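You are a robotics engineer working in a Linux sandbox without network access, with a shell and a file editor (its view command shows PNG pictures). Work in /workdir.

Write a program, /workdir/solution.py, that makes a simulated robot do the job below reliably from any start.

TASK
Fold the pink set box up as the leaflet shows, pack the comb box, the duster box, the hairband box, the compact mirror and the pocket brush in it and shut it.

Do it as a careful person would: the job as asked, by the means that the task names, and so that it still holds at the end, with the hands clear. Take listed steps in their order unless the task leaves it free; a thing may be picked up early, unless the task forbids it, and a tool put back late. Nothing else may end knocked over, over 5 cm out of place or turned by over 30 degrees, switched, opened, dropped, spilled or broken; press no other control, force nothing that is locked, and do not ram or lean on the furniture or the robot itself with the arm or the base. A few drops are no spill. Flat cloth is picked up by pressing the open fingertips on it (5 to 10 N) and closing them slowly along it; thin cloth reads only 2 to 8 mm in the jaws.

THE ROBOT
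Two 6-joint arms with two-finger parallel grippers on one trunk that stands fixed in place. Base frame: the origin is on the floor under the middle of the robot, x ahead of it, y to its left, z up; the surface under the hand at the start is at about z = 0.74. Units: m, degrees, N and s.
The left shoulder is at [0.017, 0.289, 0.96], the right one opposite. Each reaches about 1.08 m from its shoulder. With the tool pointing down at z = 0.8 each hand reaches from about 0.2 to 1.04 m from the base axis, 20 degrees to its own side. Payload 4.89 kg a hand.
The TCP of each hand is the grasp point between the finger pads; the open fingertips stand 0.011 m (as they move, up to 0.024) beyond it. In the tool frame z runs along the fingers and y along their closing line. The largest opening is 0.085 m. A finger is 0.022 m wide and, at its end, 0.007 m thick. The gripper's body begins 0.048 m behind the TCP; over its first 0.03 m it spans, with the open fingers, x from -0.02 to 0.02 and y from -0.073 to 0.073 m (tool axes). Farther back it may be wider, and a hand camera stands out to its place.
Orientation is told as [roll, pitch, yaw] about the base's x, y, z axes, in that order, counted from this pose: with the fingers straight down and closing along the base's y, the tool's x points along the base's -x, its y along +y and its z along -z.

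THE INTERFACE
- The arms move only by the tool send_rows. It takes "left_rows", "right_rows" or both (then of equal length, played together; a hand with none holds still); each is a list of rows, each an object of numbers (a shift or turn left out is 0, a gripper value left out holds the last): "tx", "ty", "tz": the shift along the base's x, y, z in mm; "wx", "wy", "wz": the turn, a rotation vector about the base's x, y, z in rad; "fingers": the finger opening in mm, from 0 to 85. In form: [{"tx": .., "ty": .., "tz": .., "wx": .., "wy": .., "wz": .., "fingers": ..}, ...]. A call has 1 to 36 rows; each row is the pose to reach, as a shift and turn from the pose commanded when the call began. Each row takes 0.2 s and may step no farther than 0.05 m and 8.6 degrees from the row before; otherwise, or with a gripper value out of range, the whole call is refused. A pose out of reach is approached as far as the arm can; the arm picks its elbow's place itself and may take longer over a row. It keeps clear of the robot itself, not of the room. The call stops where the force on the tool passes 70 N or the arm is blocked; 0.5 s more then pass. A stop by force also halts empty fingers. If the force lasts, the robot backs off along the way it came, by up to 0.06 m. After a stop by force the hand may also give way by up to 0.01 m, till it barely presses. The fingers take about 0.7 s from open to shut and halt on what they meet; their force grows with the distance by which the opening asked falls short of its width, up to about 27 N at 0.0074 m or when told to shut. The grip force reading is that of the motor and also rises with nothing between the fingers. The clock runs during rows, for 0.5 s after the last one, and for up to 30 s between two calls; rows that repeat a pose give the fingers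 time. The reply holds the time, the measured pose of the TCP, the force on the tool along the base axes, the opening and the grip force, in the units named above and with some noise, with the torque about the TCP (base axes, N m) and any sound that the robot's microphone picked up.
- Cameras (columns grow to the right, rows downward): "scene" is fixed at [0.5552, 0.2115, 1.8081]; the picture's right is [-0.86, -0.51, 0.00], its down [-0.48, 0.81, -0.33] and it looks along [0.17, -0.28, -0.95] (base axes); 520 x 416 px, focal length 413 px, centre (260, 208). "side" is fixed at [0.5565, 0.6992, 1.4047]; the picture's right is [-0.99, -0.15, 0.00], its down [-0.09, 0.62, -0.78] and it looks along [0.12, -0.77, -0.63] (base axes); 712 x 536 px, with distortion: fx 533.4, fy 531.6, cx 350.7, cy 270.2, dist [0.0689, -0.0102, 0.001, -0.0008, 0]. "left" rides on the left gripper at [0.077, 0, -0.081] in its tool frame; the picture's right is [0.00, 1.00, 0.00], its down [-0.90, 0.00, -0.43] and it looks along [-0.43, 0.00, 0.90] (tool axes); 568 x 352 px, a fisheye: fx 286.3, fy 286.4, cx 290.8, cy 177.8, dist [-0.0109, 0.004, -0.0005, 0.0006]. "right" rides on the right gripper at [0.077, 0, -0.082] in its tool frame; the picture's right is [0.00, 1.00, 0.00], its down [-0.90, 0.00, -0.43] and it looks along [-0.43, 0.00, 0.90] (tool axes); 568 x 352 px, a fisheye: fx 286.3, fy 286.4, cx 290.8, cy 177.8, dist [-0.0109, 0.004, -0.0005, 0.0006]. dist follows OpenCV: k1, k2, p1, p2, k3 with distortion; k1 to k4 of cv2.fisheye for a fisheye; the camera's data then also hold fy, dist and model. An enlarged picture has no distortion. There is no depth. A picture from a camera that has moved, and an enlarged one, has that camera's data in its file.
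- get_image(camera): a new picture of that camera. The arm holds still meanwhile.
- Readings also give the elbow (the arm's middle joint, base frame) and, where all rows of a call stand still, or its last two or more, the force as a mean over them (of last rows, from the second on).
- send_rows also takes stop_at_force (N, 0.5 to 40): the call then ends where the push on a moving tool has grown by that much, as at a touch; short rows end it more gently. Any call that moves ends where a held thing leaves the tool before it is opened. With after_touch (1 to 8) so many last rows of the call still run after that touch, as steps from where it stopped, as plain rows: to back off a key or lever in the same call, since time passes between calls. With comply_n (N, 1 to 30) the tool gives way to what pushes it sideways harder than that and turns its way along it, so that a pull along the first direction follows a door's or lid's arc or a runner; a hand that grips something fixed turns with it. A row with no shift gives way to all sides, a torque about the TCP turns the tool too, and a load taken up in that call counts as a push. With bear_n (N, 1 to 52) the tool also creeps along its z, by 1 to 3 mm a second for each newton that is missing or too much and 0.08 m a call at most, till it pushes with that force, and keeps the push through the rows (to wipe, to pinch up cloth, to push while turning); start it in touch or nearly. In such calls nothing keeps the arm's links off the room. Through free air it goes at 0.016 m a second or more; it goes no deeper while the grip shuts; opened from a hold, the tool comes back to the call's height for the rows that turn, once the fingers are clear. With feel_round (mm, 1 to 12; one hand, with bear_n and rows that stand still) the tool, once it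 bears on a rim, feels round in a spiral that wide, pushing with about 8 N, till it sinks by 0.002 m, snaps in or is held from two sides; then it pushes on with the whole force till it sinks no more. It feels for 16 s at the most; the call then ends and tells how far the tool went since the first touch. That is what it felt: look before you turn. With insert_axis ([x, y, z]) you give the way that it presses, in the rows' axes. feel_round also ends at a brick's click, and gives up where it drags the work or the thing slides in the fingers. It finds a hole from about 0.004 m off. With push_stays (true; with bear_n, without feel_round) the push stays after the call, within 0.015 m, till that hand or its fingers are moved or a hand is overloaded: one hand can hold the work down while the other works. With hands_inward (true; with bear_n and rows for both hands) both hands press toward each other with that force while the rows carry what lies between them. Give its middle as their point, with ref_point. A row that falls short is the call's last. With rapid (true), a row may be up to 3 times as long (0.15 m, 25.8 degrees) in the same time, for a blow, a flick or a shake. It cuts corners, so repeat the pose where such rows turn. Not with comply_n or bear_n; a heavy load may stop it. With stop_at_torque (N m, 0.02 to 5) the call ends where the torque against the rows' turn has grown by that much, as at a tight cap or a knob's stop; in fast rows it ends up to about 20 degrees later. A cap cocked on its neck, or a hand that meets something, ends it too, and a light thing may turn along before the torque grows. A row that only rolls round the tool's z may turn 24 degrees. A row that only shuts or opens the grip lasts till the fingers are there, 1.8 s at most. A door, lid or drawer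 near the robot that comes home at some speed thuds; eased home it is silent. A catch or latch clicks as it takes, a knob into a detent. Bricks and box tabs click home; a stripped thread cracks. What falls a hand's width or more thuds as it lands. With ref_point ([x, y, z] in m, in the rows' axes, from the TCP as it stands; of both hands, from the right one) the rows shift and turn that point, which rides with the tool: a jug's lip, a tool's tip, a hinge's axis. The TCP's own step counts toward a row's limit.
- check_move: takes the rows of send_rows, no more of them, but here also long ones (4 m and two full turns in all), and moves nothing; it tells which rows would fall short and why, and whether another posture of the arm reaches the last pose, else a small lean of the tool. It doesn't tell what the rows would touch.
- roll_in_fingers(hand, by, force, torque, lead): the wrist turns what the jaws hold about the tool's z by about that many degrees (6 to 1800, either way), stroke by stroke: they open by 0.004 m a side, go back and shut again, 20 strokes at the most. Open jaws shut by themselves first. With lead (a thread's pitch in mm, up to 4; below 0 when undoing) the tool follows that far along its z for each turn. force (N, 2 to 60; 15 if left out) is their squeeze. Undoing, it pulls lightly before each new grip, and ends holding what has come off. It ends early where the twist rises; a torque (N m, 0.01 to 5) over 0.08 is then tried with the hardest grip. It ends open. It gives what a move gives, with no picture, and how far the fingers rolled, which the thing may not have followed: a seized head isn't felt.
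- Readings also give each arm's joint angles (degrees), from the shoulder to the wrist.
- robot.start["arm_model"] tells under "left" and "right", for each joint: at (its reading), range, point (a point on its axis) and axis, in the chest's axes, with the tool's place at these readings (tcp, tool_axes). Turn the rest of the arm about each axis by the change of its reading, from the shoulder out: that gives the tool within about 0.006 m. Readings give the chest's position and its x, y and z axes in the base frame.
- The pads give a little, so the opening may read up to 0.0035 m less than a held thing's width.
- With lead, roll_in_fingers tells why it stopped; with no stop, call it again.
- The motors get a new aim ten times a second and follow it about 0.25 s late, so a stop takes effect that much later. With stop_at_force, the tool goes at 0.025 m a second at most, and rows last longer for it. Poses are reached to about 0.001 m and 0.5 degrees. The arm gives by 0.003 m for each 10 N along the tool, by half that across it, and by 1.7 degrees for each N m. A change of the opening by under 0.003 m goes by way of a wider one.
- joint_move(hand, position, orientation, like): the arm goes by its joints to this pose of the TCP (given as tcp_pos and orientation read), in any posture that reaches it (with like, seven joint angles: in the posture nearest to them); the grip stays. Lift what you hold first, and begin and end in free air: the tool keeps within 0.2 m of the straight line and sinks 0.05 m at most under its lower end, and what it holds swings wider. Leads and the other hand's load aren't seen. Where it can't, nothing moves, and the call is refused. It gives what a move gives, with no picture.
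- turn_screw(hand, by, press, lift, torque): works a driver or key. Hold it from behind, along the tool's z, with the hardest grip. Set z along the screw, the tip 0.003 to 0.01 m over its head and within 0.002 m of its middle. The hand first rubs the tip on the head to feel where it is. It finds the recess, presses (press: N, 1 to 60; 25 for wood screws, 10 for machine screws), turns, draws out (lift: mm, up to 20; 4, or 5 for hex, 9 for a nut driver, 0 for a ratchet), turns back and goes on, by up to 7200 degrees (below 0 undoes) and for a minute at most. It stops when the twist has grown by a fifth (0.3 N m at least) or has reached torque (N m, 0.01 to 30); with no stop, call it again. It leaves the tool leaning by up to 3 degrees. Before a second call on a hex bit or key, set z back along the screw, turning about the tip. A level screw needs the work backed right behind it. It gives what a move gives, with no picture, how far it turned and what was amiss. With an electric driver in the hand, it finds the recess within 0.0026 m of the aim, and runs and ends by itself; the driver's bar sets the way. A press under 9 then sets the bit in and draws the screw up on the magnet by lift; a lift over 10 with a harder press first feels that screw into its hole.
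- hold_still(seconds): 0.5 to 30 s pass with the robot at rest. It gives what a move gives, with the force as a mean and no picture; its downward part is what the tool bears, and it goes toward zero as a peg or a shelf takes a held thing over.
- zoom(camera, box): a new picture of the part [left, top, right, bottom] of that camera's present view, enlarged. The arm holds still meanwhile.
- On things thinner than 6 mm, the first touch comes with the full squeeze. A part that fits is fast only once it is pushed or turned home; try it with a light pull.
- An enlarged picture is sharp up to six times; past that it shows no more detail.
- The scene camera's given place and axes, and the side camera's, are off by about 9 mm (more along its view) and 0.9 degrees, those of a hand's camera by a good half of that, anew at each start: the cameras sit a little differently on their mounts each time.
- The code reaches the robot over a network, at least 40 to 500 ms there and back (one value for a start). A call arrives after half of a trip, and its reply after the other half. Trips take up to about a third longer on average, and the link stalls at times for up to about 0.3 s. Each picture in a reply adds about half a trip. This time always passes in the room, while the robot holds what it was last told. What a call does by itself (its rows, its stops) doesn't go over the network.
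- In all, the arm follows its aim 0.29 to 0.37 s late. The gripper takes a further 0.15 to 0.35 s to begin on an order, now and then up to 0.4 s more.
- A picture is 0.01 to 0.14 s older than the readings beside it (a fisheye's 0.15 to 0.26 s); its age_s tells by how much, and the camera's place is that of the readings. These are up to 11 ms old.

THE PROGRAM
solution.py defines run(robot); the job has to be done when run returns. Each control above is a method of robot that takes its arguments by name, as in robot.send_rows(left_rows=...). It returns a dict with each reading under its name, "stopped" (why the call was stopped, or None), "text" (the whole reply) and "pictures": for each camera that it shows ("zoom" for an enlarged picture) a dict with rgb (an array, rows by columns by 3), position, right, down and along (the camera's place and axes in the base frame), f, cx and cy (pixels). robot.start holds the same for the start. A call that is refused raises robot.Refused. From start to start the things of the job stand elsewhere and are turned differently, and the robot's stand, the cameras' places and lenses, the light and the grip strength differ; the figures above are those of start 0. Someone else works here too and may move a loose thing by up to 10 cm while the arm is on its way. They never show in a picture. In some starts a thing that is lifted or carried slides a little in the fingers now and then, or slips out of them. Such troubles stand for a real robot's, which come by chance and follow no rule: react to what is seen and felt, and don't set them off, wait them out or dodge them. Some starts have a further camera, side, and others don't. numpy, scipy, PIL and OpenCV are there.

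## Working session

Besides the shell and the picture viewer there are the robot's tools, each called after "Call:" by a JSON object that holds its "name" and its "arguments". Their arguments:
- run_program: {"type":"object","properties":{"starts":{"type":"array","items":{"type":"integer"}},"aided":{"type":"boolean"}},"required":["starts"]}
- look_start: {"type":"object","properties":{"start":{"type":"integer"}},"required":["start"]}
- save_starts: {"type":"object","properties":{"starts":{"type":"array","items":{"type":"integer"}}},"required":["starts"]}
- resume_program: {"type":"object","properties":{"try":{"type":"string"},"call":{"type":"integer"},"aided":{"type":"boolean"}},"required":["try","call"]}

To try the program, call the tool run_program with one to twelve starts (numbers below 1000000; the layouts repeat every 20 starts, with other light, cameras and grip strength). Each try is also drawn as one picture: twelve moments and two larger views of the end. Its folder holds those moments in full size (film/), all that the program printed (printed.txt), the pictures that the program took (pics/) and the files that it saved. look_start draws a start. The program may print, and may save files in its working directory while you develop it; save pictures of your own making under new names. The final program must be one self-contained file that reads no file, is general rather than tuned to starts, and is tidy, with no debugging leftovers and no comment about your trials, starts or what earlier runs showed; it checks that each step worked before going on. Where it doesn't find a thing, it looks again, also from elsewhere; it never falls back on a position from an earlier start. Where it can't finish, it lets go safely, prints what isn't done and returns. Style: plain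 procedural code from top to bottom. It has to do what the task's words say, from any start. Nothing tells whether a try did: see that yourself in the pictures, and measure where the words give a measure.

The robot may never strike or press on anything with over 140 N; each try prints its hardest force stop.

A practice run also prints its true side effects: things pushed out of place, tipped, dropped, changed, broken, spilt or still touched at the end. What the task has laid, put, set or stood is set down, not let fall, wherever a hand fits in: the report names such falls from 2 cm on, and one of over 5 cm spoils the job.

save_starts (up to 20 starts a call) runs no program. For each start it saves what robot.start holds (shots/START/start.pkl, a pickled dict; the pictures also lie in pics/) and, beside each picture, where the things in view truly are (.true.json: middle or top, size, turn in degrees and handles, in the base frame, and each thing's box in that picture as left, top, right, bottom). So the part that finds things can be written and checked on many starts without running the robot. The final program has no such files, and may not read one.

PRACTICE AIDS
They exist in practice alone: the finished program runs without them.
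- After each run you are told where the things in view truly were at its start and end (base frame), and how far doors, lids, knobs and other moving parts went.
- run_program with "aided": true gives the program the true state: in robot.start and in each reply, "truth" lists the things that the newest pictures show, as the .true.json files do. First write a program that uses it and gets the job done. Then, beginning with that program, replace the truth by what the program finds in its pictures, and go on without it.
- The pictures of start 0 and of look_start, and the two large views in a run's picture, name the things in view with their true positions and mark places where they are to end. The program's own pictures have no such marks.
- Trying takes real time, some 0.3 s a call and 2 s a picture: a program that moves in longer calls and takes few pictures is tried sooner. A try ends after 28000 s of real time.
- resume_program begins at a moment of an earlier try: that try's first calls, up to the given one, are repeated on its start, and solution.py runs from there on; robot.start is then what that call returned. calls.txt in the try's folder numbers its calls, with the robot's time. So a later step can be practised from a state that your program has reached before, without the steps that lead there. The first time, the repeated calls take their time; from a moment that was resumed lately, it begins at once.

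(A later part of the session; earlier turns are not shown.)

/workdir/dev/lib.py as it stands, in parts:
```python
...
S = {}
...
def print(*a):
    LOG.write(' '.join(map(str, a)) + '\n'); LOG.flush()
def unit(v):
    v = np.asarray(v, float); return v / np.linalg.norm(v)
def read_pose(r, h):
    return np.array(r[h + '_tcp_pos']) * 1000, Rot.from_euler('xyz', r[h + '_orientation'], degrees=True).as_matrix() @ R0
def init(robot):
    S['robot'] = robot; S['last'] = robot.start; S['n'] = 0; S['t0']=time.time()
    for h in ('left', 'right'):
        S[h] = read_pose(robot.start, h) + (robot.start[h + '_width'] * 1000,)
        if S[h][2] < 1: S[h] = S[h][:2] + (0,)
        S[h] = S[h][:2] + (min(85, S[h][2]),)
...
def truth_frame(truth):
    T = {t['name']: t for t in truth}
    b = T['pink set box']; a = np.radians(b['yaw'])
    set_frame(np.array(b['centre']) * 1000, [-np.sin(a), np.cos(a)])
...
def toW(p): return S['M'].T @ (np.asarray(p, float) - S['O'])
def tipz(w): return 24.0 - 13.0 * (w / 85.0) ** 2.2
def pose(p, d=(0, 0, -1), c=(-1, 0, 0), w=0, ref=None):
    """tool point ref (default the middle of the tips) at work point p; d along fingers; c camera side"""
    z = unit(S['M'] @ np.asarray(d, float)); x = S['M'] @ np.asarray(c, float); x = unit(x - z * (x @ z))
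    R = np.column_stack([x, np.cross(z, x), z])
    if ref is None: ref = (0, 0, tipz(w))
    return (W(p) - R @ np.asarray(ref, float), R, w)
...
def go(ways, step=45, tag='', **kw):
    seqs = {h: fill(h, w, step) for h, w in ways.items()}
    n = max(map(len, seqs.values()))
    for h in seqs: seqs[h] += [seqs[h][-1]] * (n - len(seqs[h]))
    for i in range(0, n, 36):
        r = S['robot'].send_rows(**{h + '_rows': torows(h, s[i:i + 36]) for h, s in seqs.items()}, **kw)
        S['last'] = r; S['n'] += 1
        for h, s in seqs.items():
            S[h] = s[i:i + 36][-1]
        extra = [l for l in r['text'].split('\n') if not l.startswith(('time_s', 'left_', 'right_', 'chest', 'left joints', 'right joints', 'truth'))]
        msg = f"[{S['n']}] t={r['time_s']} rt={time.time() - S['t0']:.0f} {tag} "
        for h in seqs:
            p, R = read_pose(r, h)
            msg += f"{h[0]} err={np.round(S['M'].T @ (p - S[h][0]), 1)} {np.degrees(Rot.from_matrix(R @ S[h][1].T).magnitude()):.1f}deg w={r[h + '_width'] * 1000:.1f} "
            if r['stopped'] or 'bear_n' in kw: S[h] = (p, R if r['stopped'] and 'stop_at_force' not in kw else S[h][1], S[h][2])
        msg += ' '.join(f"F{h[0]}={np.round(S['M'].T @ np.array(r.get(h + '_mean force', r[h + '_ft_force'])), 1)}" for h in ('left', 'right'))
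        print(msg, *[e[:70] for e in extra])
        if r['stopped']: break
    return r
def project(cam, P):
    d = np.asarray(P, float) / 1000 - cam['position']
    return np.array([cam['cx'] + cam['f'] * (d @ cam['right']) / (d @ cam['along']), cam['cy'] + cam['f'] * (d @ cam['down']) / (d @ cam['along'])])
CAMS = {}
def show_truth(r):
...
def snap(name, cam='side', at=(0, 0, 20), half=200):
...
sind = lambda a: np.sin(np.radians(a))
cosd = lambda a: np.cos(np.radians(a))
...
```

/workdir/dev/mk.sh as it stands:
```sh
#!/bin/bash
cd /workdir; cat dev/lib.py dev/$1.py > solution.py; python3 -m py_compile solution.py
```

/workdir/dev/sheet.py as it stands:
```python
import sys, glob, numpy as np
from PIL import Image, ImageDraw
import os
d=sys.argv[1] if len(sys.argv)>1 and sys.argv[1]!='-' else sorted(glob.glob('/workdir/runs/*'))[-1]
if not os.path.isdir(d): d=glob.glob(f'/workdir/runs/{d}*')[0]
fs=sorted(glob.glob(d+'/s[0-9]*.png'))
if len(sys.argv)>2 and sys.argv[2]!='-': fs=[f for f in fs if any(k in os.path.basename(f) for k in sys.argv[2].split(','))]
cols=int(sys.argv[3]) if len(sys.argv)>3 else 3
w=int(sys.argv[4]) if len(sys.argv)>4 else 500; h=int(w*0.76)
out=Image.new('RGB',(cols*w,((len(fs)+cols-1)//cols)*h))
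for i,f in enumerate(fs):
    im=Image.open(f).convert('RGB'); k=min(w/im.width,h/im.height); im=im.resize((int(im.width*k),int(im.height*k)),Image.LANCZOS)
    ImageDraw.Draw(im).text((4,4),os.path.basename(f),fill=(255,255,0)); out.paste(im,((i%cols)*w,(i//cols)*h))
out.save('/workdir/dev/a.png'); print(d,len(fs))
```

```bash
cd /workdir; ls runs; cat runs/006*/log.txt runs/007*/log.txt| cut -c1-220
```

```text
002_start15
003_start1
004_start12
005_start12
006_start11
006_start12
[1] t=4.0 rt=6  l err=[-2.5 -2.3  1.6] 0.2deg w=0.3 r err=[3.2 1.1 2.1] 0.1deg w=0.0 Fl=[-0.1 -0.3  0.3] Fr=[-0.8 -0.3  0. ]
[2] t=6.0 rt=11 hold r err=[ 3.5 -0.5 -2.7] 0.6deg w=0.0 Fl=[-0.  -0.1  0. ] Fr=[-3.1  8.1 16.8]
[3] t=7.7 rt=16 near l err=[-0.2 -0.8  1.1] 0.3deg w=0.3 Fl=[-0.8  0.2  0.1] Fr=[-4.2 10.1 23.7]
[4] t=9.7 rt=21 bear l err=[ 3.4 -0.8  1. ] 0.2deg w=0.3 Fl=[-2.8 -1.2  0.8] Fr=[-3.7 10.3 23.9]
r0 49.6412135073266
[5] t=12.1 rt=28 lift25 l err=[ 2.7 -0.2  0.6] 0.3deg w=0.3 Fl=[ 0.3 -0.1  0.1] Fr=[-3.4  9.7 24.1]
[6] snap a
    truth: box=[ 1. -0.  1.] yaw=162.0 tilt=0 
[7] t=14.2 rt=35 near l err=[-0.3  0.7  0.3] 0.2deg w=0.3 Fl=[-4.1 -0.4  5.2] Fr=[-2.8  8.2 23.7]
[8] t=16.2 rt=41 bear l err=[3.  0.7 0.2] 0.2deg w=0.3 Fl=[-4.7  0.   4.9] Fr=[-3.   9.1 23.4]
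r0 50.00033662767535
[9] t=18.7 rt=48 lift25 l err=[ 1.5 -0.1 -1. ] 0.3deg w=0.3 Fl=[-0.3  0.2 -0.1] Fr=[-2.5  8.  23.7]
[10] snap a
    truth: box=[ 1. -1.  1.] yaw=161.0 tilt=0 right side=2.2 
[11] t=20.8 rt=55 near l err=[-1.  -0.4  0.8] 0.3deg w=0.3 Fl=[-0.3 -0.4 -0.9] Fr=[-3.3  7.5 23.6]
[12] t=22.8 rt=61 bear l err=[ 3.2 -0.3  1.1] 0.2deg w=0.3 Fl=[-0.5 -0.2  0.2] Fr=[-2.5  8.  23.2]
r0 49.80292366446511
[13] t=25.2 rt=68 lift25 l err=[ 0.6 -0.2 -0.2] 0.3deg w=0.3 Fl=[-0.  -0.2 -0.1] Fr=[-2.2  7.1 23.4]
[14] snap a
    truth: box=[ 1. -1.  1.] yaw=161.0 tilt=0 right side=3.5 
[1] t=3.9 rt=6  l err=[-0.3 -1.1 -1.4] 0.3deg w=0.1 r err=[-0.   0.6 -0.6] 0.2deg w=0.1 Fl=[ 0.6  0.4 -0.4] Fr=[ 0.5  0.9 -0.2]
[2] t=5.8 rt=10 hold r err=[ 0.6 -0.2 -2.6] 0.3deg w=0.1 Fl=[-0.1  0.1  0. ] Fr=[-4.4  6.8 18.1]
[3] t=7.4 rt=15 near l err=[-0.6  0.2  0.4] 0.1deg w=0.1 Fl=[-1.9 -0.6  2.9] Fr=[-5.2  6.3 22. ]
[4] t=8.7 rt=19 push l err=[-2.3 -0.7  0.7] 0.5deg w=0.1 Fl=[-7.3 -1.1  1.1] Fr=[-4.3  7.5 22.8]
[5] t=11.0 rt=27 lift25 l err=[-0.5  0.2  0.3] 0.1deg w=0.1 Fl=[-0.4  0.  -0.1] Fr=[-4.1  7.3 23. ]
[6] snap a
    truth: box=[ 1. -1.  1.] yaw=167.0 tilt=0 right side=2.4 
[7] t=12.8 rt=35 near l err=[-0.1  0.1  0.3] 0.1deg w=0.1 Fl=[ 0.7 -0.5  1.4] Fr=[-3.8  7.5 22. ]
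[8] t=14.2 rt=39 push l err=[-3.3 -0.1  0.5] 0.5deg w=0.1 Fl=[-8.  -0.7  2.2] Fr=[-3.3  6.9 22.7]
[9] t=16.5 rt=45 lift25 l err=[-2.6 -0.6  0.2] 0.5deg w=0.1 Fl=[-6.8 -1.3  0.4] Fr=[-2.2  7.6 24.2]
[10] snap a
    truth: box=[ 2. -1.  1.] yaw=167.0 tilt=0 right side=23.8 
[11] t=19.7 rt=56 lift90 l err=[0.6 0.3 5. ] 0.2deg w=0.1 Fl=[-2.4 -1.1  9.2] Fr=[-1.3  7.1 23.8]
[12] snap b
    truth: box=[ 2. -1.  1.] yaw=167.0 tilt=0 right side=88.4 
[13] t=22.0 rt=64 back l err=[-0.9  0.8  0.5] 0.1deg w=0.1 Fl=[ 0.6  0.1 -0.4] Fr=[-1.4  5.9 23.7]
[14] snap c
    truth: box=[ 2. -1.  1.] yaw=167.0 tilt=0 right side=44.3 
[15] t=25.0 rt=74 lift120 l err=[3.  0.8 4.5] 0.5deg w=0.1 Fl=[ 3.8  1.2 10.8] Fr=[-1.5  5.8 24. ]
[16] snap d
    truth: box=[ 2. -1.  1.] yaw=167.0 tilt=0 right side=118.3 
[17] t=26.8 rt=80 back l err=[ 0.5 -0.5 -0.2] 0.1deg w=0.1 Fl=[-0.2  0.9 -0.3] Fr=[-1.   7.  23.6]
[18] snap e
    truth: box=[ 2. -1.  1.] yaw=167.0 tilt=0 right side=61.3 
[19] t=30.4 rt=91 lift145 l err=[-0.4 -0.2  1.4] 0.2deg w=0.1 Fl=[-4.  -0.3  2.8] Fr=[-1.5  5.4 24. ]
[20] snap d
    truth: box=[ 2. -1.  1.] yaw=167.0 tilt=0 right side=141.2 right front ear=-6.8 right back ear=-6.8 
[21] t=32.2 rt=97 back l err=[-0.1 -0.3  0.9] 0.1deg w=0.1 Fl=[ 0.5  0.4 -0.1] Fr=[-1.8  5.  24.5]
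[22] snap e
    truth: box=[ 2. -1.  1.] yaw=167.0 tilt=0 right side=74.1 
[24] snap f
    truth: box=[ 2. -3.  1.] yaw=167.0 tilt=0 right side=74.1 cat: 'runs/007*/log.txt': No such file or directory
```

```bash
cd /workdir; cat > dev/cam.py <<'E'
import numpy as np, cv2, pickle, json, glob
def rays(cam, uv):
    uv=np.asarray(uv,float).reshape(-1,1,2)
    K=np.array([[cam['f'],0,cam['cx']],[0,cam.get('fy',cam['f']),cam['cy']],[0,0,1.]])
    if cam.get('model')=='fisheye': n=cv2.fisheye.undistortPoints(uv,K,np.array(cam['dist'],float))
    elif 'dist' in cam: n=cv2.undistortPoints(uv,K,np.array(cam['dist'],float))
    else: n=cv2.undistortPoints(uv,K,np.zeros(5))
    n=n.reshape(-1,2)
    d=n[:,:1]*np.array(cam['right'])+n[:,1:]*np.array(cam['down'])+np.array(cam['along'])
    return d/np.linalg.norm(d,axis=1,keepdims=True)
def tri(cams,uvs):
    A=np.zeros((3,3));b=np.zeros(3)
    for c,uv in zip(cams,uvs):
        d=rays(c,uv)[0];P=np.eye(3)-np.outer(d,d);A+=P;b+=P@np.array(c['position'])
    return np.linalg.solve(A,b)
def load(s): return pickle.load(open(f'/workdir/shots/{s}/start.pkl','rb'))
def truth(s):
    T={}
    for f in glob.glob(f'/workdir/shots/{s}/pics/*.true.json'):
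        for t in json.load(open(f))['things']: T.setdefault(t['name'],t)
    return T
E
cd dev; python3 - <<'E'
from cam import *
P=load(0)['pictures']
for a,b in zip([(58,177),(185,40),(241,126),(146,242)],[(5,199),(162,95),(247,214),(148,346)]):
    print(np.round(tri([P['scene'],P['side']],[a,b]),3))
E
cd ..; cat > dev/e4.py <<'E'
def edge_pose(hinge, n, th, r, dz=0, lean=0, c=None):
    """closed tips; the tip's edge that faces the card lies at radius r, angle th about the hinge. lean>0: top toward the box"""
    n = np.array(n, float); up = np.array([0, 0, 1.0])
    d = -up * cosd(lean) + n * sind(lean)
    back = n * cosd(lean) + up * sind(lean)
    p = np.array(hinge, float) + n * r * cosd(th) + up * (r * sind(th) + dz) + back * 6.5
    return pose(p, d=d, c=c)
def hold(h, p, d, c, f=25):
    go({h: [pose((p[0], p[1], 70), d=d, c=c), pose((p[0], p[1], 4), d=d, c=c)]}, tag='tohold')
    go({h: [S[h]] * 6}, bear_n=f, push_stays=True, tag='hold')
def up(h, z=70):
    p, R, w = S[h]; return (p + [0, 0, z], R, w)
def catch(h, hinge, n, L, c, lean, ths, k=5, cam=None):
    E = lambda th, r, dz=0, le=0: edge_pose(hinge, n, th, r, dz, le, c)
    l0 = lean(0)
    go({h: [E(0, L + 8, 70, l0), E(0, L + 8, 8, l0), E(0, L + 8, -1, l0), E(0, L + 3, -1, l0), E(0, L, -1, l0)] + [E(0, L - k, -1, l0)] * 3}, tag='push')
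    go({h: [E(t, L - k, -1, lean(t)) for t in ths + [ths[-1]] * 2]}, tag='lift')
    return snap('a', cam)
def run(robot):
    init(robot); truth_frame(robot.start['truth'])
    F, B = S['F'], S['B']
    c = (0, -1, 0); L = 52
    go({F: [pose((-175, -40, 100), c=c)], B: [pose((0, 65, 100), d=(0, -0.2, -1), c=(0, 1, 0))]})
    hold(B, (0, 65), (0, -0.2, -1), (0, 1, 0))
    slow = [3, 6, 10, 15, 20, 25, 30]
    for sx, lean in ((-1, lambda t: min(t, 15)), (1, lambda t: 10)):
        hinge = (106 * sx, -40, 0); n = (sx, 0, 0)
        E = lambda th, r, dz=0, le=0: edge_pose(hinge, n, th, r, dz, le, c)
        for i in range(2):
            r = catch(F, hinge, n, L, c, lean, slow, cam=B)
            if np.linalg.norm(S['last'][F + '_mean force']) > 2: break
        go({F: [E(40, 48, 0, 8), E(50, 48.5)] + [E(t, 49) for t in (60, 75, 90, 90, 90)]}, tag='90')
        go({F: [E(t, 49) for t in (105, 120)] + [E(135, 45, 1), E(150, 42, 2), E(160, 42, 3), E(160, 42, 3), E(160, 42, 3)]}, tag='160')
        snap('b', B)
        if sx > 0:
            go({F: [E(170, 42, 3)] * 3}, tag='170')
            go({F: [E(177, 42, 3)] * 3}, tag='177')
            snap('b', B)
        else:
            robot.hold_still(seconds=8); S['n'] += 1
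        go({F: [E(150, 44, 3), E(130, 46, 2), E(115, 62), E(90, 90)]}, tag='off')
        snap('c', B)
    # wings and flap: the front hand holds the lid
    go({F: [up(F, 30), pose((0, -100, 130), d=(0, 0.2, -1), c=(0, -1, 0))], B: [up(B), pose((-160, 260, 100), c=(0, 1, 0))]})
    hold(F, (0, 160), (0, 0.2, -1), (0, -1, 0))
    c = (0, 1, 0)
    catch(B, (-102.5, 250, 0), (-1, 0, 0), 45.5, c, lambda t: 0, [15, 30], cam=F)
    go({B: [up(B)]})
    catch(B, (102.5, 250, 0), (1, 0, 0), 45.5, c, lambda t: 5 + min(t, 20), [15, 30], k=4, cam=F)
    go({B: [up(B)]})
    catch(B, (0, 298.6, 0), (0, 1, 0), 45, (-1, 0, 0), lambda t: min(t, 25), slow, k=3, cam=F)
E
dev/mk.sh e4
```

```text
[1.107 0.134 1.009]
[ 1.087 -0.313  0.988]
[ 0.939 -0.304  0.722]
[0.969 0.134 0.738]
```

Call:
{"name": "run_program", "arguments": {"starts": [12], "aided": true}}

```text
start 12: the program ran to its end; ended at 83 s after 43 calls; force stops 1, the hardest at 70 N; side effects: travel box lid is still touched; picture: runs/007_start12/film.png
truly, at the start (base frame, m): pink set box middle [0.742, 0.052, 0.741], turned 167.0 degrees; comb box middle [0.876, -0.542, 0.748], turned -168.0 degrees; pink set box inside top [0.742, 0.051, 0.742], turned 167.0 degrees; duster box middle [0.914, -0.385, 0.753], turned -134.0 degrees; hairband box middle [0.78, -0.394, 0.751], turned -1.0 degrees; compact mirror middle [0.623, 0.284, 0.748], turned 164.0 degrees; pocket brush middle [0.761, 0.41, 0.752], turned 176.0 degrees; pink set box right front ear middle [0.639, 0.191, 0.741], turned to -0.0 degrees (shut 90.0, open 0.0); pink set box right side middle [0.613, 0.082, 0.741], turned to 0.0 degrees (shut 90.0, open 0.0); pink set box lid flap middle [0.669, -0.26, 0.741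], turned to 0.0 degrees (shut 90.0, open 0.0); pink set box right back ear middle [0.589, -0.025, 0.741], turned to 0.0 degrees (shut 90.0, open 0.0); pink set box front wall middle [0.767, 0.16, 0.741], turned to -0.0 degrees (shut 90.0, open 0.0); pink set box wall top middle [0.774, 0.188, 0.741], turned to -0.0 degrees (shut 90.0, open 0.0); pink set box lid middle [0.693, -0.16, 0.741], turned to 0.0 degrees (shut 90.0, open 0.0); pink set box inner wall middle [0.78, 0.215, 0.741], turned to -0.0 degrees (shut 90.0, open 0.0); pink set box left lid wing middle [0.812, -0.191, 0.741], turned to 0.0 degrees (shut 90.0, open 0.0)
truly, at the end (base frame, m): pink set box middle [0.747, 0.053, 0.741], turned 167.0 degrees; comb box middle [0.876, -0.542, 0.748], turned -168.0 degrees; pink set box inside top [0.747, 0.052, 0.742], turned 167.0 degrees; duster box middle [0.914, -0.385, 0.753], turned -134.0 degrees; hairband box middle [0.78, -0.394, 0.751], turned -1.0 degrees; compact mirror middle [0.623, 0.284, 0.748], turned 164.0 degrees; pocket brush middle [0.761, 0.41, 0.752], turned 176.0 degrees; pink set box lid flap middle [0.676, -0.259, 0.741], turned to 0.3 degrees (shut 90.0, open 0.0); pink set box back wall middle [0.722, -0.055, 0.741], turned to -0.1 degrees (shut 90.0, open 0.0); pink set box lid middle [0.698, -0.159, 0.741], turned to 0.1 degrees (shut 90.0, open 0.0); pink set box right back ear middle [0.613, -0.028, 0.767], turned to -13.6 degrees (shut 90.0, open 0.0); pink set box right lid wing middle [0.578, -0.135, 0.745], turned to 12.4 degrees (shut 90.0, open 0.0); pink set box left lid wing middle [0.818, -0.19, 0.741], turned to 0.3 degrees (shut 90.0, open 0.0); pink set box left back ear middle [0.851, -0.083, 0.741], turned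 to 0.7 degrees (shut 90.0, open 0.0); pink set box right side middle [0.643, 0.077, 0.767], turned to 89.1 degrees (shut 90.0, open 0.0); pink set box left side middle [0.876, 0.024, 0.741], turned to 0.1 degrees (shut 90.0, open 0.0)
truly, parts that move: pink set box right front ear turns from 90 (shut) to 0 (open) degrees: -0 at the start, -29.9 to -0 on the way, -13.6 at the end; pink set box right side turns from 90 (shut) to 0 (open) degrees: 0 at the start, 0 to 150.6 on the way, 89.1 at the end; pink set box lid flap turns from 90 (shut) to 0 (open) degrees: 0 at the start, 0 to 0.3 on the way, 0.3 at the end; pink set box right back ear turns from 90 (shut) to 0 (open) degrees: 0 at the start, -29.8 to 0.2 on the way, -13.6 at the end; pink set box front wall turns from 90 (shut) to 0 (open) degrees: -0 at the start, -0 to -0 on the way, 0 at the end; pink set box wall top turns from 90 (shut) to 0 (open) degrees: -0 at the start, -0 to -0 on the way, -0 at the end; pink set box lid turns from 90 (shut) to 0 (open) degrees: 0 at the start, -0.3 to 0.2 on the way, 0.1 at the end; pink set box inner wall turns from 90 (shut) to 0 (open) degrees: -0 at the start, -0 to -0 on the way, -0 at the end
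```

```bash
cd /workdir; cat runs/007*/log.txt| cut -c1-200; python3 dev/sheet.py - - 4 380
```

```text
[1] t=3.4 rt=8  l err=[-0.2 -0.  -0.2] 0.3deg w=0.1 r err=[-0.7  0.1 -1. ] 0.2deg w=0.1 Fl=[ 0.7  0.4 -0.5] Fr=[ 0.6  0.9 -0.2]
[2] t=4.7 rt=11 tohold r err=[-1.4  0.3  0.1] 0.2deg w=0.1 Fl=[ 0.3  0.  -0.8] Fr=[0.2 0.1 1.2]
[3] t=6.7 rt=19 hold r err=[-1.4 -0.3 -0.8] 0.4deg w=0.1 Fl=[-0.  -0.   0.2] Fr=[-5.4  7.7 19.2]
[4] t=9.2 rt=28 push l err=[-3.1  0.   0.9] 0.6deg w=0.1 Fl=[-8.5 -0.1  3.3] Fr=[-4.9  8.8 22.4]
[5] t=11.7 rt=38 lift l err=[-0.4  0.3  0.6] 0.1deg w=0.1 Fl=[-0.3 -0.2 -0.2] Fr=[-4.3  6.8 24.3]
[6] snap a
    truth: box=[ 2. -1.  1.] yaw=167.0 tilt=0 right side=4.1 
[7] t=14.8 rt=51 push l err=[-1.8  0.9  0.9] 0.5deg w=0.1 Fl=[-6.4 -0.5  2.8] Fr=[-3.7  6.7 23.7]
[8] t=17.3 rt=60 lift l err=[-2.2 -0.5 -0.8] 0.2deg w=0.1 Fl=[-4.2  1.4 -0. ] Fr=[-2.9  4.8 23.6]
[9] snap a
    truth: box=[ 2. -1.  1.] yaw=166.0 tilt=0 right side=29.6 
[10] t=19.7 rt=71 90 l err=[-0.  -0.7  1.3] 0.1deg w=0.1 Fl=[-1.5  0.3  0. ] Fr=[-2.8  4.2 23.4]
[11] t=21.9 rt=79 160 l err=[ 0.  -0.2  4.2] 0.2deg w=0.1 Fl=[-4.2 -1.7 10.5] Fr=[-2.9  4.9 24. ]
[12] snap b
    truth: box=[ 3. -2.  1.] yaw=166.0 tilt=0 right side=149.4 right front ear=-25.5 right back ear=-25.4 left back ear=0.7 
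[14] t=33.1 rt=116 off l err=[-0.5 -1.1 -0.3] 0.1deg w=0.1 Fl=[-0.8  1.1  1. ] Fr=[-3.5  4.5 26.2]
[15] snap c
    truth: box=[ 3. -2.  1.] yaw=166.0 tilt=0 right side=89.2 right front ear=-13.6 right back ear=-13.6 left back ear=0.7 
[16] t=37.2 rt=132 push l err=[ 1.3 -0.   1.9] 0.4deg w=0.1 Fl=[ 2.4 -0.   3.7] Fr=[-3.   4.2 25.5]
[17] t=39.7 rt=140 lift l err=[-0.   0.1  0.5] 0.2deg w=0.1 Fl=[-0.4 -0.2  0.1] Fr=[-3.3  3.9 25.6]
[18] snap a
    truth: box=[ 2. -3.  1.] yaw=166.0 tilt=0 right back ear=-13.6 right side=89.2 left back ear=0.7 
[19] t=42.7 rt=152 push l err=[ 0.9 -0.5  2. ] 0.3deg w=0.1 Fl=[2.  0.2 3.2] Fr=[-3.1  3.9 25.4]
[20] t=45.2 rt=160 lift l err=[-0.1 -0.4  0.4] 0.2deg w=0.1 Fl=[ 0.1 -0.1  0.1] Fr=[-3.   3.7 25.4]
[21] snap a
    truth: box=[ 2. -3.  1.] yaw=166.0 tilt=0 right back ear=-13.6 right side=89.2 left back ear=0.7 
[22] t=47.7 rt=170 90 l err=[ 0.5 -0.   0.1] 0.1deg w=0.1 Fl=[-0.   0.1 -0.1] Fr=[-1.   3.4 24.6]
[23] t=49.8 rt=176 160 l err=[ 0.3 -0.5 -0.3] 0.1deg w=0.1 Fl=[ 0.2 -0.1 -0.2] Fr=[-0.6  3.4 24.7]
[24] snap b
    truth: box=[ 2. -3.  1.] yaw=166.0 tilt=0 right back ear=-13.6 right side=89.2 left back ear=0.7 
[25] t=51.4 rt=183 170 l err=[ 0.4 -0.   0.2] 0.1deg w=0.1 Fl=[-0.2 -0.1  0.1] Fr=[-0.9  3.2 24.8]
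[26] t=52.8 rt=187 177 l err=[-0.3 -0.8  0.2] 0.1deg w=0.1 Fl=[-0.3 -0.1 -0.1] Fr=[-1.   3.3 25. ]
[27] snap b
    truth: box=[ 2. -3.  1.] yaw=166.0 tilt=0 right back ear=-13.6 right side=89.2 left back ear=0.7 
[28] t=54.6 rt=194 off l err=[-0.4 -1.   0.5] 0.1deg w=0.1 Fl=[-0.2  0.  -0.7] Fr=[-0.6  3.4 26. ]
[29] snap c
    truth: box=[ 2. -3.  1.] yaw=166.0 tilt=0 right back ear=-13.6 right side=89.2 left back ear=0.7 
[30] t=58.1 rt=203  l err=[ 1.  -0.4  1.5] 0.1deg w=0.1 r err=[  0.7  -1.9 -12.6] 0.1deg w=0.1 Fl=[-0.4  0.4  0. ] Fr=[-0.6  0.6 -0.3]
[31] t=60.5 rt=209 tohold l err=[1.2 0.9 0.4] 0.1deg w=0.1 Fl=[ 0.1 -0.2  0. ] Fr=[-0.5 -0.2  0.5]
[32] t=62.4 rt=215 hold l err=[ 1.2  0.9 -0.6] 0.3deg w=0.1 Fl=[-6.9 -5.4 19.5] Fr=[ 0.  -0.   0.1]
[33] t=64.9 rt=224 push r err=[ -5.9  -1.4 -12.3] 0.6deg w=0.1 Fl=[ 0.9 -4.5 23.1] Fr=[-15.2   3.1   3. ]
[34] t=66.6 rt=229 lift r err=[ -6.2  -1.4 -12.4] 0.6deg w=0.1 Fl=[ 2.8 -4.3 24. ] Fr=[-17.1   3.8   5.1]
[35] snap a
    truth: box=[ 5. -2.  1.] yaw=167.0 tilt=0 right lid wing=26.8 right back ear=-13.6 left back ear=0.7 right side=89.1 
[36] t=68.9 rt=239  r err=[  1.3  -2.6 -12.8] 0.1deg w=0.1 Fl=[ 2.5 -5.  23.9] Fr=[0.4 0.6 0.5]
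[37] t=72.7 rt=251 push r err=[ 9.9 -1.9  0.4] 2.0deg w=0.1 Fl=[ 0.6 -4.3 24.8] Fr=[18.8 -1.1 21.1]
[38] t=74.4 rt=257 lift r err=[  0.1  -2.4 -12.4] 0.1deg w=0.1 Fl=[ 0.2 -4.9 25.2] Fr=[-0.   0.2  0.6]
[39] snap a
    truth: box=[ 5. -2.  1.] yaw=167.0 tilt=0 right back ear=-13.6 right lid wing=12.4 left back ear=0.7 right side=89.1 
[40] t=75.9 rt=263  r err=[ -0.3  -2.5 -12.9] 0.1deg w=0.1 Fl=[-0.1 -5.9 25.1] Fr=[-0.  -0.2 -0.6]
[41] t=79.7 rt=277 push r err=[1.3 9.3 0.8] 0.2deg w=0.1 Fl=[-0.7  0.2  2.5] Fr=[-0.8  0.1  1.7] stops so far: 1, the hardest at 70 N stopped in row 16 (right hand): the force on the tool passed its l
[42] t=83.1 rt=288 lift r err=[-0.1  0.5 -0.7] 0.4deg w=0.1 Fl=[0.  0.7 2. ] Fr=[-0.1  0.1 -0. ] stops so far: 1, the hardest at 70 N
[43] snap a
    truth: box=[ 5. -2.  1.] yaw=167.0 tilt=0 right back ear=-13.6 right lid wing=12.4 left back ear=0.7 right side=89.1 
/workdir/runs/007_start12 12
```

```bash
cd /workdir; python3 - <<'E'
s=open('dev/lib.py').read()
old=s[s.index("            if r['stopped'] or 'bear_n' in kw"):s.index("        msg += ' '.join")]
new="""            if r['stopped']:
                if 'stop_at_force' in kw:
                    u = unit(S[h][0] - first[h][0]) if np.linalg.norm(S[h][0] - first[h][0]) > 0 else np.zeros(3)
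                    S[h] = (first[h][0] + u * ((p - first[h][0]) @ u), S[h][1], S[h][2])
                else: S[h] = (p, R, S[h][2])
"""
s=s.replace(old,new)
s=s.replace("        r = S['robot'].send_rows(","        first = {h: S[h] for h in seqs}\n        r = S['robot'].send_rows(")
s+='''
def variant():
    import os, re
    m = re.search(r'start(\\d+)', os.getcwd()); print('cwd', os.getcwd())
    return int(m.group(1)) // 20 if m else None
def wait(t):
    S['robot'].hold_still(seconds=t); S['n'] += 1
def edge_pose(hinge, n, th, r, dz=0, lean=0, c=None, w=0):
    """the tip edge that faces the card lies at radius r, angle th about the hinge. lean>0: top toward the box"""
    n = np.array(n, float); up = np.array([0, 0, 1.0])
    d = -up * cosd(lean) + n * sind(lean)
    back = n * cosd(lean) + up * sind(lean)
    p = np.array(hinge, float) + n * r * cosd(th) + up * (r * sind(th) + dz) + back * (6.5 + w / 2)
    return pose(p, d=d, c=c, w=w)
def up(h, z=70):
    p, R, w = S[h]; return (p + [0, 0, z], R, w)
def retruth(r):
    T = {t['name']: t for t in r['truth']}
    if 'pink set box' in T: truth_frame(r['truth'])
def force(h):
    r = S['last']; return S['M'].T @ np.array(r.get(h + '_mean force', r[h + '_ft_force']))
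def tip(h):
    p, R = read_pose(S['last'], h); return toW(p + R[:, 2] * tipz(S['last'][h + '_width'] * 1000))
'''
open('dev/lib.py','w').write(s)
E
python3 - <<'E'
import sys; sys.path.insert(0,'/workdir/dev')
E
cat > dev/e5.py <<'E'
def catch(h, hinge, n, L, c, lean, k, cam, ths=(3, 6, 10, 15, 20, 25, 30)):
    E = lambda th, r, dz=0, le=0: edge_pose(hinge, n, th, r, dz, le, c)
    l0 = lean(0); ths = list(ths)
    for i in range(3):
        go({h: [E(0, L + 7, max(10, tip(h)[2]), l0), E(0, L + 7, 8, l0)] + [E(0, L + 7, -1, l0)] * 3 + [E(0, L + 3, -1, l0), E(0, L, -1, l0)] + [E(0, L - k, -1, l0)] * 3}, tag='push')
        go({h: [E(t, L - k, -1, lean(t)) for t in ths + [ths[-1]] * 2]}, tag='lift')
        if force(h) @ n > 1.5: return True
        retruth(snap('miss', cam))
def run(robot):
    init(robot); truth_frame(robot.start['truth'])
    F, B = S['F'], S['B']
    v = variant()
    if v is None: v = int(np.random.default_rng(int(time.time() * 1000) % 100000).integers(4))
    print('variant', v)
    c = (0, -1, 0); L = 52
    dB, cB = (0, -0.2, -1), (0, 1, 0)
    go({F: [pose((-175, -40, 100), c=c)], B: [pose((0, 65, 100), d=dB, c=cB)]})
    go({B: [pose((0, 65, 6), d=dB, c=cB), pose((0, 65, 1), d=dB, c=cB)] + [pose((0, 65, -3), d=dB, c=cB)] * 3}, tag='hold')
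    if v == 0:
        for x in (-175, -135):
            go({F: [pose((x, -40, 20), c=c), pose((x, -40, 5), c=c)]})
            for z in (0.5, -1, -3): go({F: [pose((x, -40, z), c=c)] * 3}, tag=f'thick{x} {z}')
            go({F: [pose((x, -40, 20), c=c)]})
    lean = [lambda t: 0, lambda t: min(t, 20), lambda t: 8, lambda t: 8 + min(t, 15)][v % 4]
    for sx in (-1, 1):
        hinge = (106 * sx, -40, 0); n = (sx, 0, 0)
        E = lambda th, r, dz=0, le=0: edge_pose(hinge, n, th, r, dz, le, c)
        if not catch(F, hinge, n, L, c, lean, 5, B): return
        go({F: [E(40, 48, 0, lean(30) / 2), E(50, 48.5)] + [E(t, 49) for t in (60, 75, 90, 105, 120)] + [E(135, 45, 2)] * 2}, tag='135')
        top = [E(138, 44, 2), E(146, 44, 2), E(142, 44, 2), E(150, 44, 2)][v % 4]
        for t in ((2, 8, 20) if sx < 0 else (10,)):
            go({F: [E(120, 46, 2), top, top]}, tag='top'); snap('b', B); wait(t)
            go({F: [E(120, 46, 2), E(95, 48, 2), E(70, 50, 0)]}, tag='off'); retruth(snap('c', B))
        go({F: [E(70, 75)] + ([pose((0, -40, 80), c=c)] if sx < 0 else [])})
    # front ears
    for sx in (1, -1):
        def G(ph, z=8, r=42):
            u = np.array([-sx * sind(ph), -cosd(ph), 0]); m = np.array([sx * cosd(ph), -sind(ph), 0])
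            return pose(np.array([sx * 106, -82.3, z]) + u * r + m * 14, c=c)
        end = (150, 160, 165, 170)[v % 4]
        go({F: [G(-35, 75), G(-35)] + [G(p) for p in list(range(-15, end, 15)) + [end] * 3]}, tag='ear')
        snap('ear', B); wait(4)
        go({F: [G(end - 25), G(end - 50), G(end - 75, r=48), G(70, r=55), G(70, 75, r=55)]}, tag='off')
        retruth(snap('ear0', B))
E
dev/mk.sh e5
```

```text
(no output)
```

Call:
{"name": "run_program", "arguments": {"starts": [12,32,52,72], "aided": true}}

```text
start 12: the program ran to its end; ended at 81 s after 40 calls; force stops 0; side effects: travel box is still touched; picture: runs/008_start12/film.png
truly, at the start (base frame, m): pink set box middle [0.742, 0.052, 0.741], turned 167.0 degrees; comb box middle [0.876, -0.542, 0.748], turned -168.0 degrees; pink set box inside top [0.742, 0.051, 0.742], turned 167.0 degrees; duster box middle [0.914, -0.385, 0.753], turned -134.0 degrees; hairband box middle [0.78, -0.394, 0.751], turned -1.0 degrees; compact mirror middle [0.623, 0.284, 0.748], turned 164.0 degrees; pocket brush middle [0.761, 0.41, 0.752], turned 176.0 degrees; pink set box right front ear middle [0.639, 0.191, 0.741], turned to -0.0 degrees (shut 90.0, open 0.0); pink set box right side middle [0.613, 0.082, 0.741], turned to 0.0 degrees (shut 90.0, open 0.0); pink set box lid flap middle [0.669, -0.26, 0.741], turned to 0.0 degrees (shut 90.0, open 0.0); pink set box right back ear middle [0.589, -0.025, 0.741], turned to 0.0 degrees (shut 90.0, open 0.0); pink set box front wall middle [0.767, 0.16, 0.741], turned to -0.0 degrees (shut 90.0, open 0.0); pink set box wall top middle [0.774, 0.188, 0.741], turned to -0.0 degrees (shut 90.0, open 0.0); pink set box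 lid middle [0.693, -0.16, 0.741], turned to 0.0 degrees (shut 90.0, open 0.0); pink set box inner wall middle [0.78, 0.215, 0.741], turned to -0.0 degrees (shut 90.0, open 0.0); pink set box left lid wing middle [0.812, -0.191, 0.741], turned to 0.0 degrees (shut 90.0, open 0.0)
truly, at the end (base frame, m): pink set box middle [0.744, 0.052, 0.741], turned 166.0 degrees; comb box middle [0.876, -0.542, 0.748], turned -168.0 degrees; pink set box inside top [0.744, 0.051, 0.742], turned 166.0 degrees; duster box middle [0.914, -0.385, 0.753], turned -134.0 degrees; hairband box middle [0.78, -0.394, 0.751], turned -1.0 degrees; compact mirror middle [0.623, 0.284, 0.748], turned 164.0 degrees; pocket brush middle [0.761, 0.41, 0.752], turned 176.0 degrees; pink set box back wall middle [0.718, -0.055, 0.741], turned to 0.1 degrees (shut 90.0, open 0.0); pink set box right back ear middle [0.592, -0.024, 0.749], turned to 0.1 degrees (shut 90.0, open 0.0); pink set box left back ear middle [0.847, -0.086, 0.741], turned to 0.1 degrees (shut 90.0, open 0.0); pink set box right side middle [0.617, 0.083, 0.749], turned to 17.5 degrees (shut 90.0, open 0.0); pink set box lid middle [0.693, -0.159, 0.741], turned to -0.1 degrees (shut 90.0, open 0.0); pink set box left side middle [0.873, 0.021, 0.741], turned to 0.1 degrees (shut 90.0, open 0.0); pink set box front wall middle [0.77, 0.16, 0.741], turned to -0.0 degrees (shut 90.0, open 0.0); pink set box right lid wing middle [0.573, -0.134, 0.741], turned to 0.0 degrees (shut 90.0, open 0.0); pink set box left lid wing middle [0.812, -0.192, 0.741], turned to -0.0 degrees (shut 90.0, open 0.0)
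truly, parts that move: pink set box right front ear turns from 90 (shut) to 0 (open) degrees: -0 at the start, -0 to -0 on the way, 0 at the end; pink set box right side turns from 90 (shut) to 0 (open) degrees: 0 at the start, 0 to 24.9 on the way, 17.5 at the end; pink set box lid flap turns from 90 (shut) to 0 (open) degrees: 0 at the start, 0 to 0 on the way, 0 at the end; pink set box right back ear turns from 90 (shut) to 0 (open) degrees: 0 at the start, 0 to 0.1 on the way, 0.1 at the end; pink set box front wall turns from 90 (shut) to 0 (open) degrees: -0 at the start, -0 to -0 on the way, -0 at the end; pink set box wall top turns from 90 (shut) to 0 (open) degrees: -0 at the start, -0 to -0 on the way, -0 at the end; pink set box lid turns from 90 (shut) to 0 (open) degrees: 0 at the start, -0.1 to 0 on the way, -0.1 at the end; pink set box inner wall turns from 90 (shut) to 0 (open) degrees: -0 at the start, -0 to -0 on the way, -0 at the end

start 32: the program ran to its end; ended at 23 s after 11 calls; force stops 0; side effects: travel box is still touched; picture: runs/008_start32/film.png
truly, at the start (base frame, m): pink set box middle [0.742, 0.052, 0.741], turned 167.0 degrees; comb box middle [0.876, -0.542, 0.748], turned -168.0 degrees; pink set box inside top [0.742, 0.051, 0.742], turned 167.0 degrees; duster box middle [0.914, -0.385, 0.753], turned -134.0 degrees; hairband box middle [0.78, -0.394, 0.751], turned -1.0 degrees; compact mirror middle [0.623, 0.284, 0.748], turned 164.0 degrees; pocket brush middle [0.761, 0.41, 0.752], turned 176.0 degrees; pink set box right front ear middle [0.639, 0.191, 0.741], turned to -0.0 degrees (shut 90.0, open 0.0); pink set box right side middle [0.613, 0.082, 0.741], turned to 0.0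 degrees (shut 90.0, open 0.0); pink set box wall top middle [0.774, 0.188, 0.741], turned to -0.0 degrees (shut 90.0, open 0.0); pink set box inner wall middle [0.78, 0.215, 0.741], turned to -0.0 degrees (shut 90.0, open 0.0); pink set box front wall middle [0.767, 0.16, 0.741], turned to -0.0 degrees (shut 90.0, open 0.0); pink set box lid flap middle [0.669, -0.26, 0.741], turned to 0.0 degrees (shut 90.0, open 0.0); pink set box right lid wing middle [0.572, -0.135, 0.741], turned to 0.0 degrees (shut 90.0, open 0.0); pink set box right back ear middle [0.589, -0.025, 0.741], turned to 0.0 degrees (shut 90.0, open 0.0); pink set box lid middle [0.693, -0.16, 0.741], turned to 0.0 degrees (shut 90.0, open 0.0)
truly, at the end (base frame, m): pink set box middle [0.745, 0.052, 0.741], turned 166.0 degrees; comb box middle [0.876, -0.542, 0.748], turned -168.0 degrees; pink set box inside top [0.745, 0.051, 0.742], turned 166.0 degrees; duster box middle [0.914, -0.385, 0.753], turned -134.0 degrees; hairband box middle [0.78, -0.394, 0.751], turned -1.0 degrees; compact mirror middle [0.623, 0.284, 0.748], turned 164.0 degrees; pocket brush middle [0.761, 0.41, 0.752], turned 176.0 degrees; pink set box back wall middle [0.719, -0.055, 0.741], turned to 0.1 degrees (shut 90.0, open 0.0); pink set box right side middle [0.617, 0.083, 0.741], turned to 0.1 degrees (shut 90.0, open 0.0); pink set box right front ear middle [0.643, 0.192, 0.741], turned to -0.0 degrees (shut 90.0, open 0.0); pink set box right back ear middle [0.591, -0.023, 0.741], turned to 0.1 degrees (shut 90.0, open 0.0); pink set box left back ear middle [0.847, -0.086, 0.741], turned to 0.1 degrees (shut 90.0, open 0.0); pink set box lid middle [0.694, -0.159, 0.741], turned to -0.1 degrees (shut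 90.0, open 0.0); pink set box left side middle [0.873, 0.021, 0.741], turned to 0.1 degrees (shut 90.0, open 0.0); pink set box front wall middle [0.771, 0.16, 0.741], turned to 0.0 degrees (shut 90.0, open 0.0); pink set box wall top middle [0.778, 0.187, 0.741], turned to -0.0 degrees (shut 90.0, open 0.0)
truly, parts that move: pink set box right front ear turns from 90 (shut) to 0 (open) degrees: -0 at the start, -0 to -0 on the way, -0 at the end; pink set box right side turns from 90 (shut) to 0 (open) degrees: 0 at the start, 0 to 0.1 on the way, 0.1 at the end; pink set box wall top turns from 90 (shut) to 0 (open) degrees: -0 at the start, -0 to -0 on the way, -0 at the end; pink set box inner wall turns from 90 (shut) to 0 (open) degrees: -0 at the start, -0 to -0 on the way, -0 at the end; pink set box front wall turns from 90 (shut) to 0 (open) degrees: -0 at the start, -0 to -0 on the way, 0 at the end; pink set box lid flap turns from 90 (shut) to 0 (open) degrees: 0 at the start, 0 to 0 on the way, 0 at the end; pink set box right lid wing turns from 90 (shut) to 0 (open) degrees: 0 at the start, 0 to 0 on the way, -0 at the end; pink set box right back ear turns from 90 (shut) to 0 (open) degrees: 0 at the start, 0 to 0.1 on the way, 0.1 at the end

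start 52: the program ran to its end; ended at 79 s after 30 calls; force stops 0; side effects: travel box is still touched; picture: runs/008_start52/film.png
truly, at the start (base frame, m): pink set box middle [0.742, 0.052, 0.741], turned 167.0 degrees; comb box middle [0.876, -0.542, 0.748], turned -168.0 degrees; pink set box inside top [0.742, 0.051, 0.742], turned 167.0 degrees; duster box middle [0.914, -0.385, 0.753], turned -134.0 degrees; hairband box middle [0.78, -0.394, 0.751], turned -1.0 degrees; compact mirror middle [0.623, 0.284, 0.748], turned 164.0 degrees; pocket brush middle [0.761, 0.41, 0.752], turned 176.0 degrees; pink set box right front ear middle [0.639, 0.191, 0.741], turned to -0.0 degrees (shut 90.0, open 0.0); pink set box inner wall middle [0.78, 0.215, 0.741], turned to -0.0 degrees (shut 90.0, open 0.0); pink set box wall top middle [0.774, 0.188, 0.741], turned to -0.0 degrees (shut 90.0, open 0.0); pink set box front wall middle [0.767, 0.16, 0.741], turned to -0.0 degrees (shut 90.0, open 0.0); pink set box right side middle [0.613, 0.082, 0.741], turned to 0.0 degrees (shut 90.0, open 0.0); pink set box lid flap middle [0.669, -0.26, 0.741], turned to 0.0 degrees (shut 90.0, open 0.0); pink set box left front ear middle [0.896, 0.131, 0.741], turned to -0.0 degrees (shut 90.0, open 0.0); pink set box lid middle [0.693, -0.16, 0.741], turned to 0.0 degrees (shut 90.0, open 0.0); pink set box right lid wing middle [0.572, -0.135, 0.741], turned to 0.0 degrees (shut 90.0, open 0.0)
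truly, at the end (base frame, m): pink set box middle [0.744, 0.052, 0.741], turned 166.0 degrees; comb box middle [0.876, -0.542, 0.748], turned -168.0 degrees; pink set box inside top [0.744, 0.051, 0.742], turned 166.0 degrees; duster box middle [0.914, -0.385, 0.753], turned -134.0 degrees; hairband box middle [0.78, -0.394, 0.751], turned -1.0 degrees; compact mirror middle [0.623, 0.284, 0.748], turned 164.0 degrees; pocket brush middle [0.761, 0.41, 0.752], turned 176.0 degrees; pink set box back wall middle [0.718, -0.055, 0.741], turned to 0.1 degrees (shut 90.0, open 0.0); pink set box left side middle [0.873, 0.021, 0.741], turned to 0.0 degrees (shut 90.0, open 0.0); pink set box left front ear middle [0.899, 0.129, 0.741], turned to 0.0 degrees (shut 90.0, open 0.0); pink set box right back ear middle [0.591, -0.024, 0.747], turned to 0.1 degrees (shut 90.0, open 0.0); pink set box left back ear middle [0.847, -0.086, 0.741], turned to 0.1 degrees (shut 90.0, open 0.0); pink set box lid middle [0.693, -0.159, 0.741], turned to -0.1 degrees (shut 90.0, open 0.0); pink set box right side middle [0.617, 0.083, 0.747], turned to 13.5 degrees (shut 90.0, open 0.0); pink set box front wall middle [0.77, 0.16, 0.741], turned to 0.0 degrees (shut 90.0, open 0.0); leaflet middle [1.081, 0.09, 0.873], turned -96.0 degrees
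truly, parts that move: pink set box right front ear turns from 90 (shut) to 0 (open) degrees: -0 at the start, -0 to -0 on the way, -0 at the end; pink set box inner wall turns from 90 (shut) to 0 (open) degrees: -0 at the start, -0 to -0 on the way, -0 at the end; pink set box wall top turns from 90 (shut) to 0 (open) degrees: -0 at the start, -0 to -0 on the way, -0 at the end; pink set box front wall turns from 90 (shut) to 0 (open) degrees: -0 at the start, -0 to 0.1 on the way, 0 at the end; pink set box right side turns from 90 (shut) to 0 (open) degrees: 0 at the start, 0 to 25 on the way, 13.5 at the end; pink set box lid flap turns from 90 (shut) to 0 (open) degrees: 0 at the start, 0 to 0 on the way, 0 at the end; pink set box left front ear turns from 90 (shut) to 0 (open) degrees: -0 at the start, -0 to -0 on the way, 0 at the end; pink set box lid turns from 90 (shut) to 0 (open) degrees: 0 at the start, -0.1 to 0 on the way, -0.1 at the end

start 72: the program ran to its end; ended at 84 s after 33 calls; force stops 0; side effects: travel box is still touched; picture: runs/008_start72/film.png
truly, at the start (base frame, m): pink set box middle [0.742, 0.052, 0.741], turned 167.0 degrees; comb box middle [0.876, -0.542, 0.748], turned -168.0 degrees; pink set box inside top [0.742, 0.051, 0.742], turned 167.0 degrees; duster box middle [0.914, -0.385, 0.753], turned -134.0 degrees; hairband box middle [0.78, -0.394, 0.751], turned -1.0 degrees; compact mirror middle [0.623, 0.284, 0.748], turned 164.0 degrees; pocket brush middle [0.761, 0.41, 0.752], turned 176.0 degrees; pink set box inner wall middle [0.78, 0.215, 0.741], turned to -0.0 degrees (shut 90.0, open 0.0); pink set box right front ear middle [0.639, 0.191, 0.741], turned to -0.0 degrees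 (shut 90.0, open 0.0); pink set box wall top middle [0.774, 0.188, 0.741], turned to -0.0 degrees (shut 90.0, open 0.0); pink set box front wall middle [0.767, 0.16, 0.741], turned to -0.0 degrees (shut 90.0, open 0.0); pink set box lid flap middle [0.669, -0.26, 0.741], turned to 0.0 degrees (shut 90.0, open 0.0); pink set box right side middle [0.613, 0.082, 0.741], turned to 0.0 degrees (shut 90.0, open 0.0); pink set box left front ear middle [0.896, 0.131, 0.741], turned to -0.0 degrees (shut 90.0, open 0.0); pink set box right lid wing middle [0.572, -0.135, 0.741], turned to 0.0 degrees (shut 90.0, open 0.0); pink set box lid middle [0.693, -0.16, 0.741], turned to 0.0 degrees (shut 90.0, open 0.0)
truly, at the end (base frame, m): pink set box middle [0.746, 0.052, 0.741], turned 166.0 degrees; comb box middle [0.876, -0.542, 0.748], turned -168.0 degrees; pink set box inside top [0.745, 0.051, 0.742], turned 166.0 degrees; duster box middle [0.914, -0.385, 0.753], turned -134.0 degrees; hairband box middle [0.78, -0.394, 0.751], turned -1.0 degrees; compact mirror middle [0.623, 0.284, 0.748], turned 164.0 degrees; pocket brush middle [0.761, 0.41, 0.752], turned 176.0 degrees; pink set box back wall middle [0.719, -0.056, 0.741], turned to 0.1 degrees (shut 90.0, open 0.0); pink set box left side middle [0.874, 0.02, 0.741], turned to 0.1 degrees (shut 90.0, open 0.0); pink set box left front ear middle [0.901, 0.128, 0.741], turned to -0.0 degrees (shut 90.0, open 0.0); pink set box right back ear middle [0.592, -0.023, 0.746], turned to 0.1 degrees (shut 90.0, open 0.0); pink set box left back ear middle [0.847, -0.087, 0.741], turned to 0.1 degrees (shut 90.0, open 0.0); pink set box lid middle [0.692, -0.159, 0.741], turned to -0.1 degrees (shut 90.0, open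 0.0); pink set box right side middle [0.618, 0.084, 0.746], turned to 10.6 degrees (shut 90.0, open 0.0); pink set box front wall middle [0.773, 0.159, 0.741], turned to -0.0 degrees (shut 90.0, open 0.0); pink set box wall top middle [0.78, 0.187, 0.741], turned to -0.0 degrees (shut 90.0, open 0.0)
truly, parts that move: pink set box inner wall turns from 90 (shut) to 0 (open) degrees: -0 at the start, -0 to -0 on the way, -0 at the end; pink set box right front ear turns from 90 (shut) to 0 (open) degrees: -0 at the start, -0 to -0 on the way, -0 at the end; pink set box wall top turns from 90 (shut) to 0 (open) degrees: -0 at the start, -0 to -0 on the way, -0 at the end; pink set box front wall turns from 90 (shut) to 0 (open) degrees: -0 at the start, -0 to -0 on the way, -0 at the end; pink set box lid flap turns from 90 (shut) to 0 (open) degrees: 0 at the start, 0 to 0 on the way, 0 at the end; pink set box right side turns from 90 (shut) to 0 (open) degrees: 0 at the start, 0 to 25.5 on the way, 10.6 at the end; pink set box left front ear turns from 90 (shut) to 0 (open) degrees: -0 at the start, -0 to -0 on the way, -0 at the end; pink set box right lid wing turns from 90 (shut) to 0 (open) degrees: 0 at the start, 0 to 0 on the way, -0 at the end
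```

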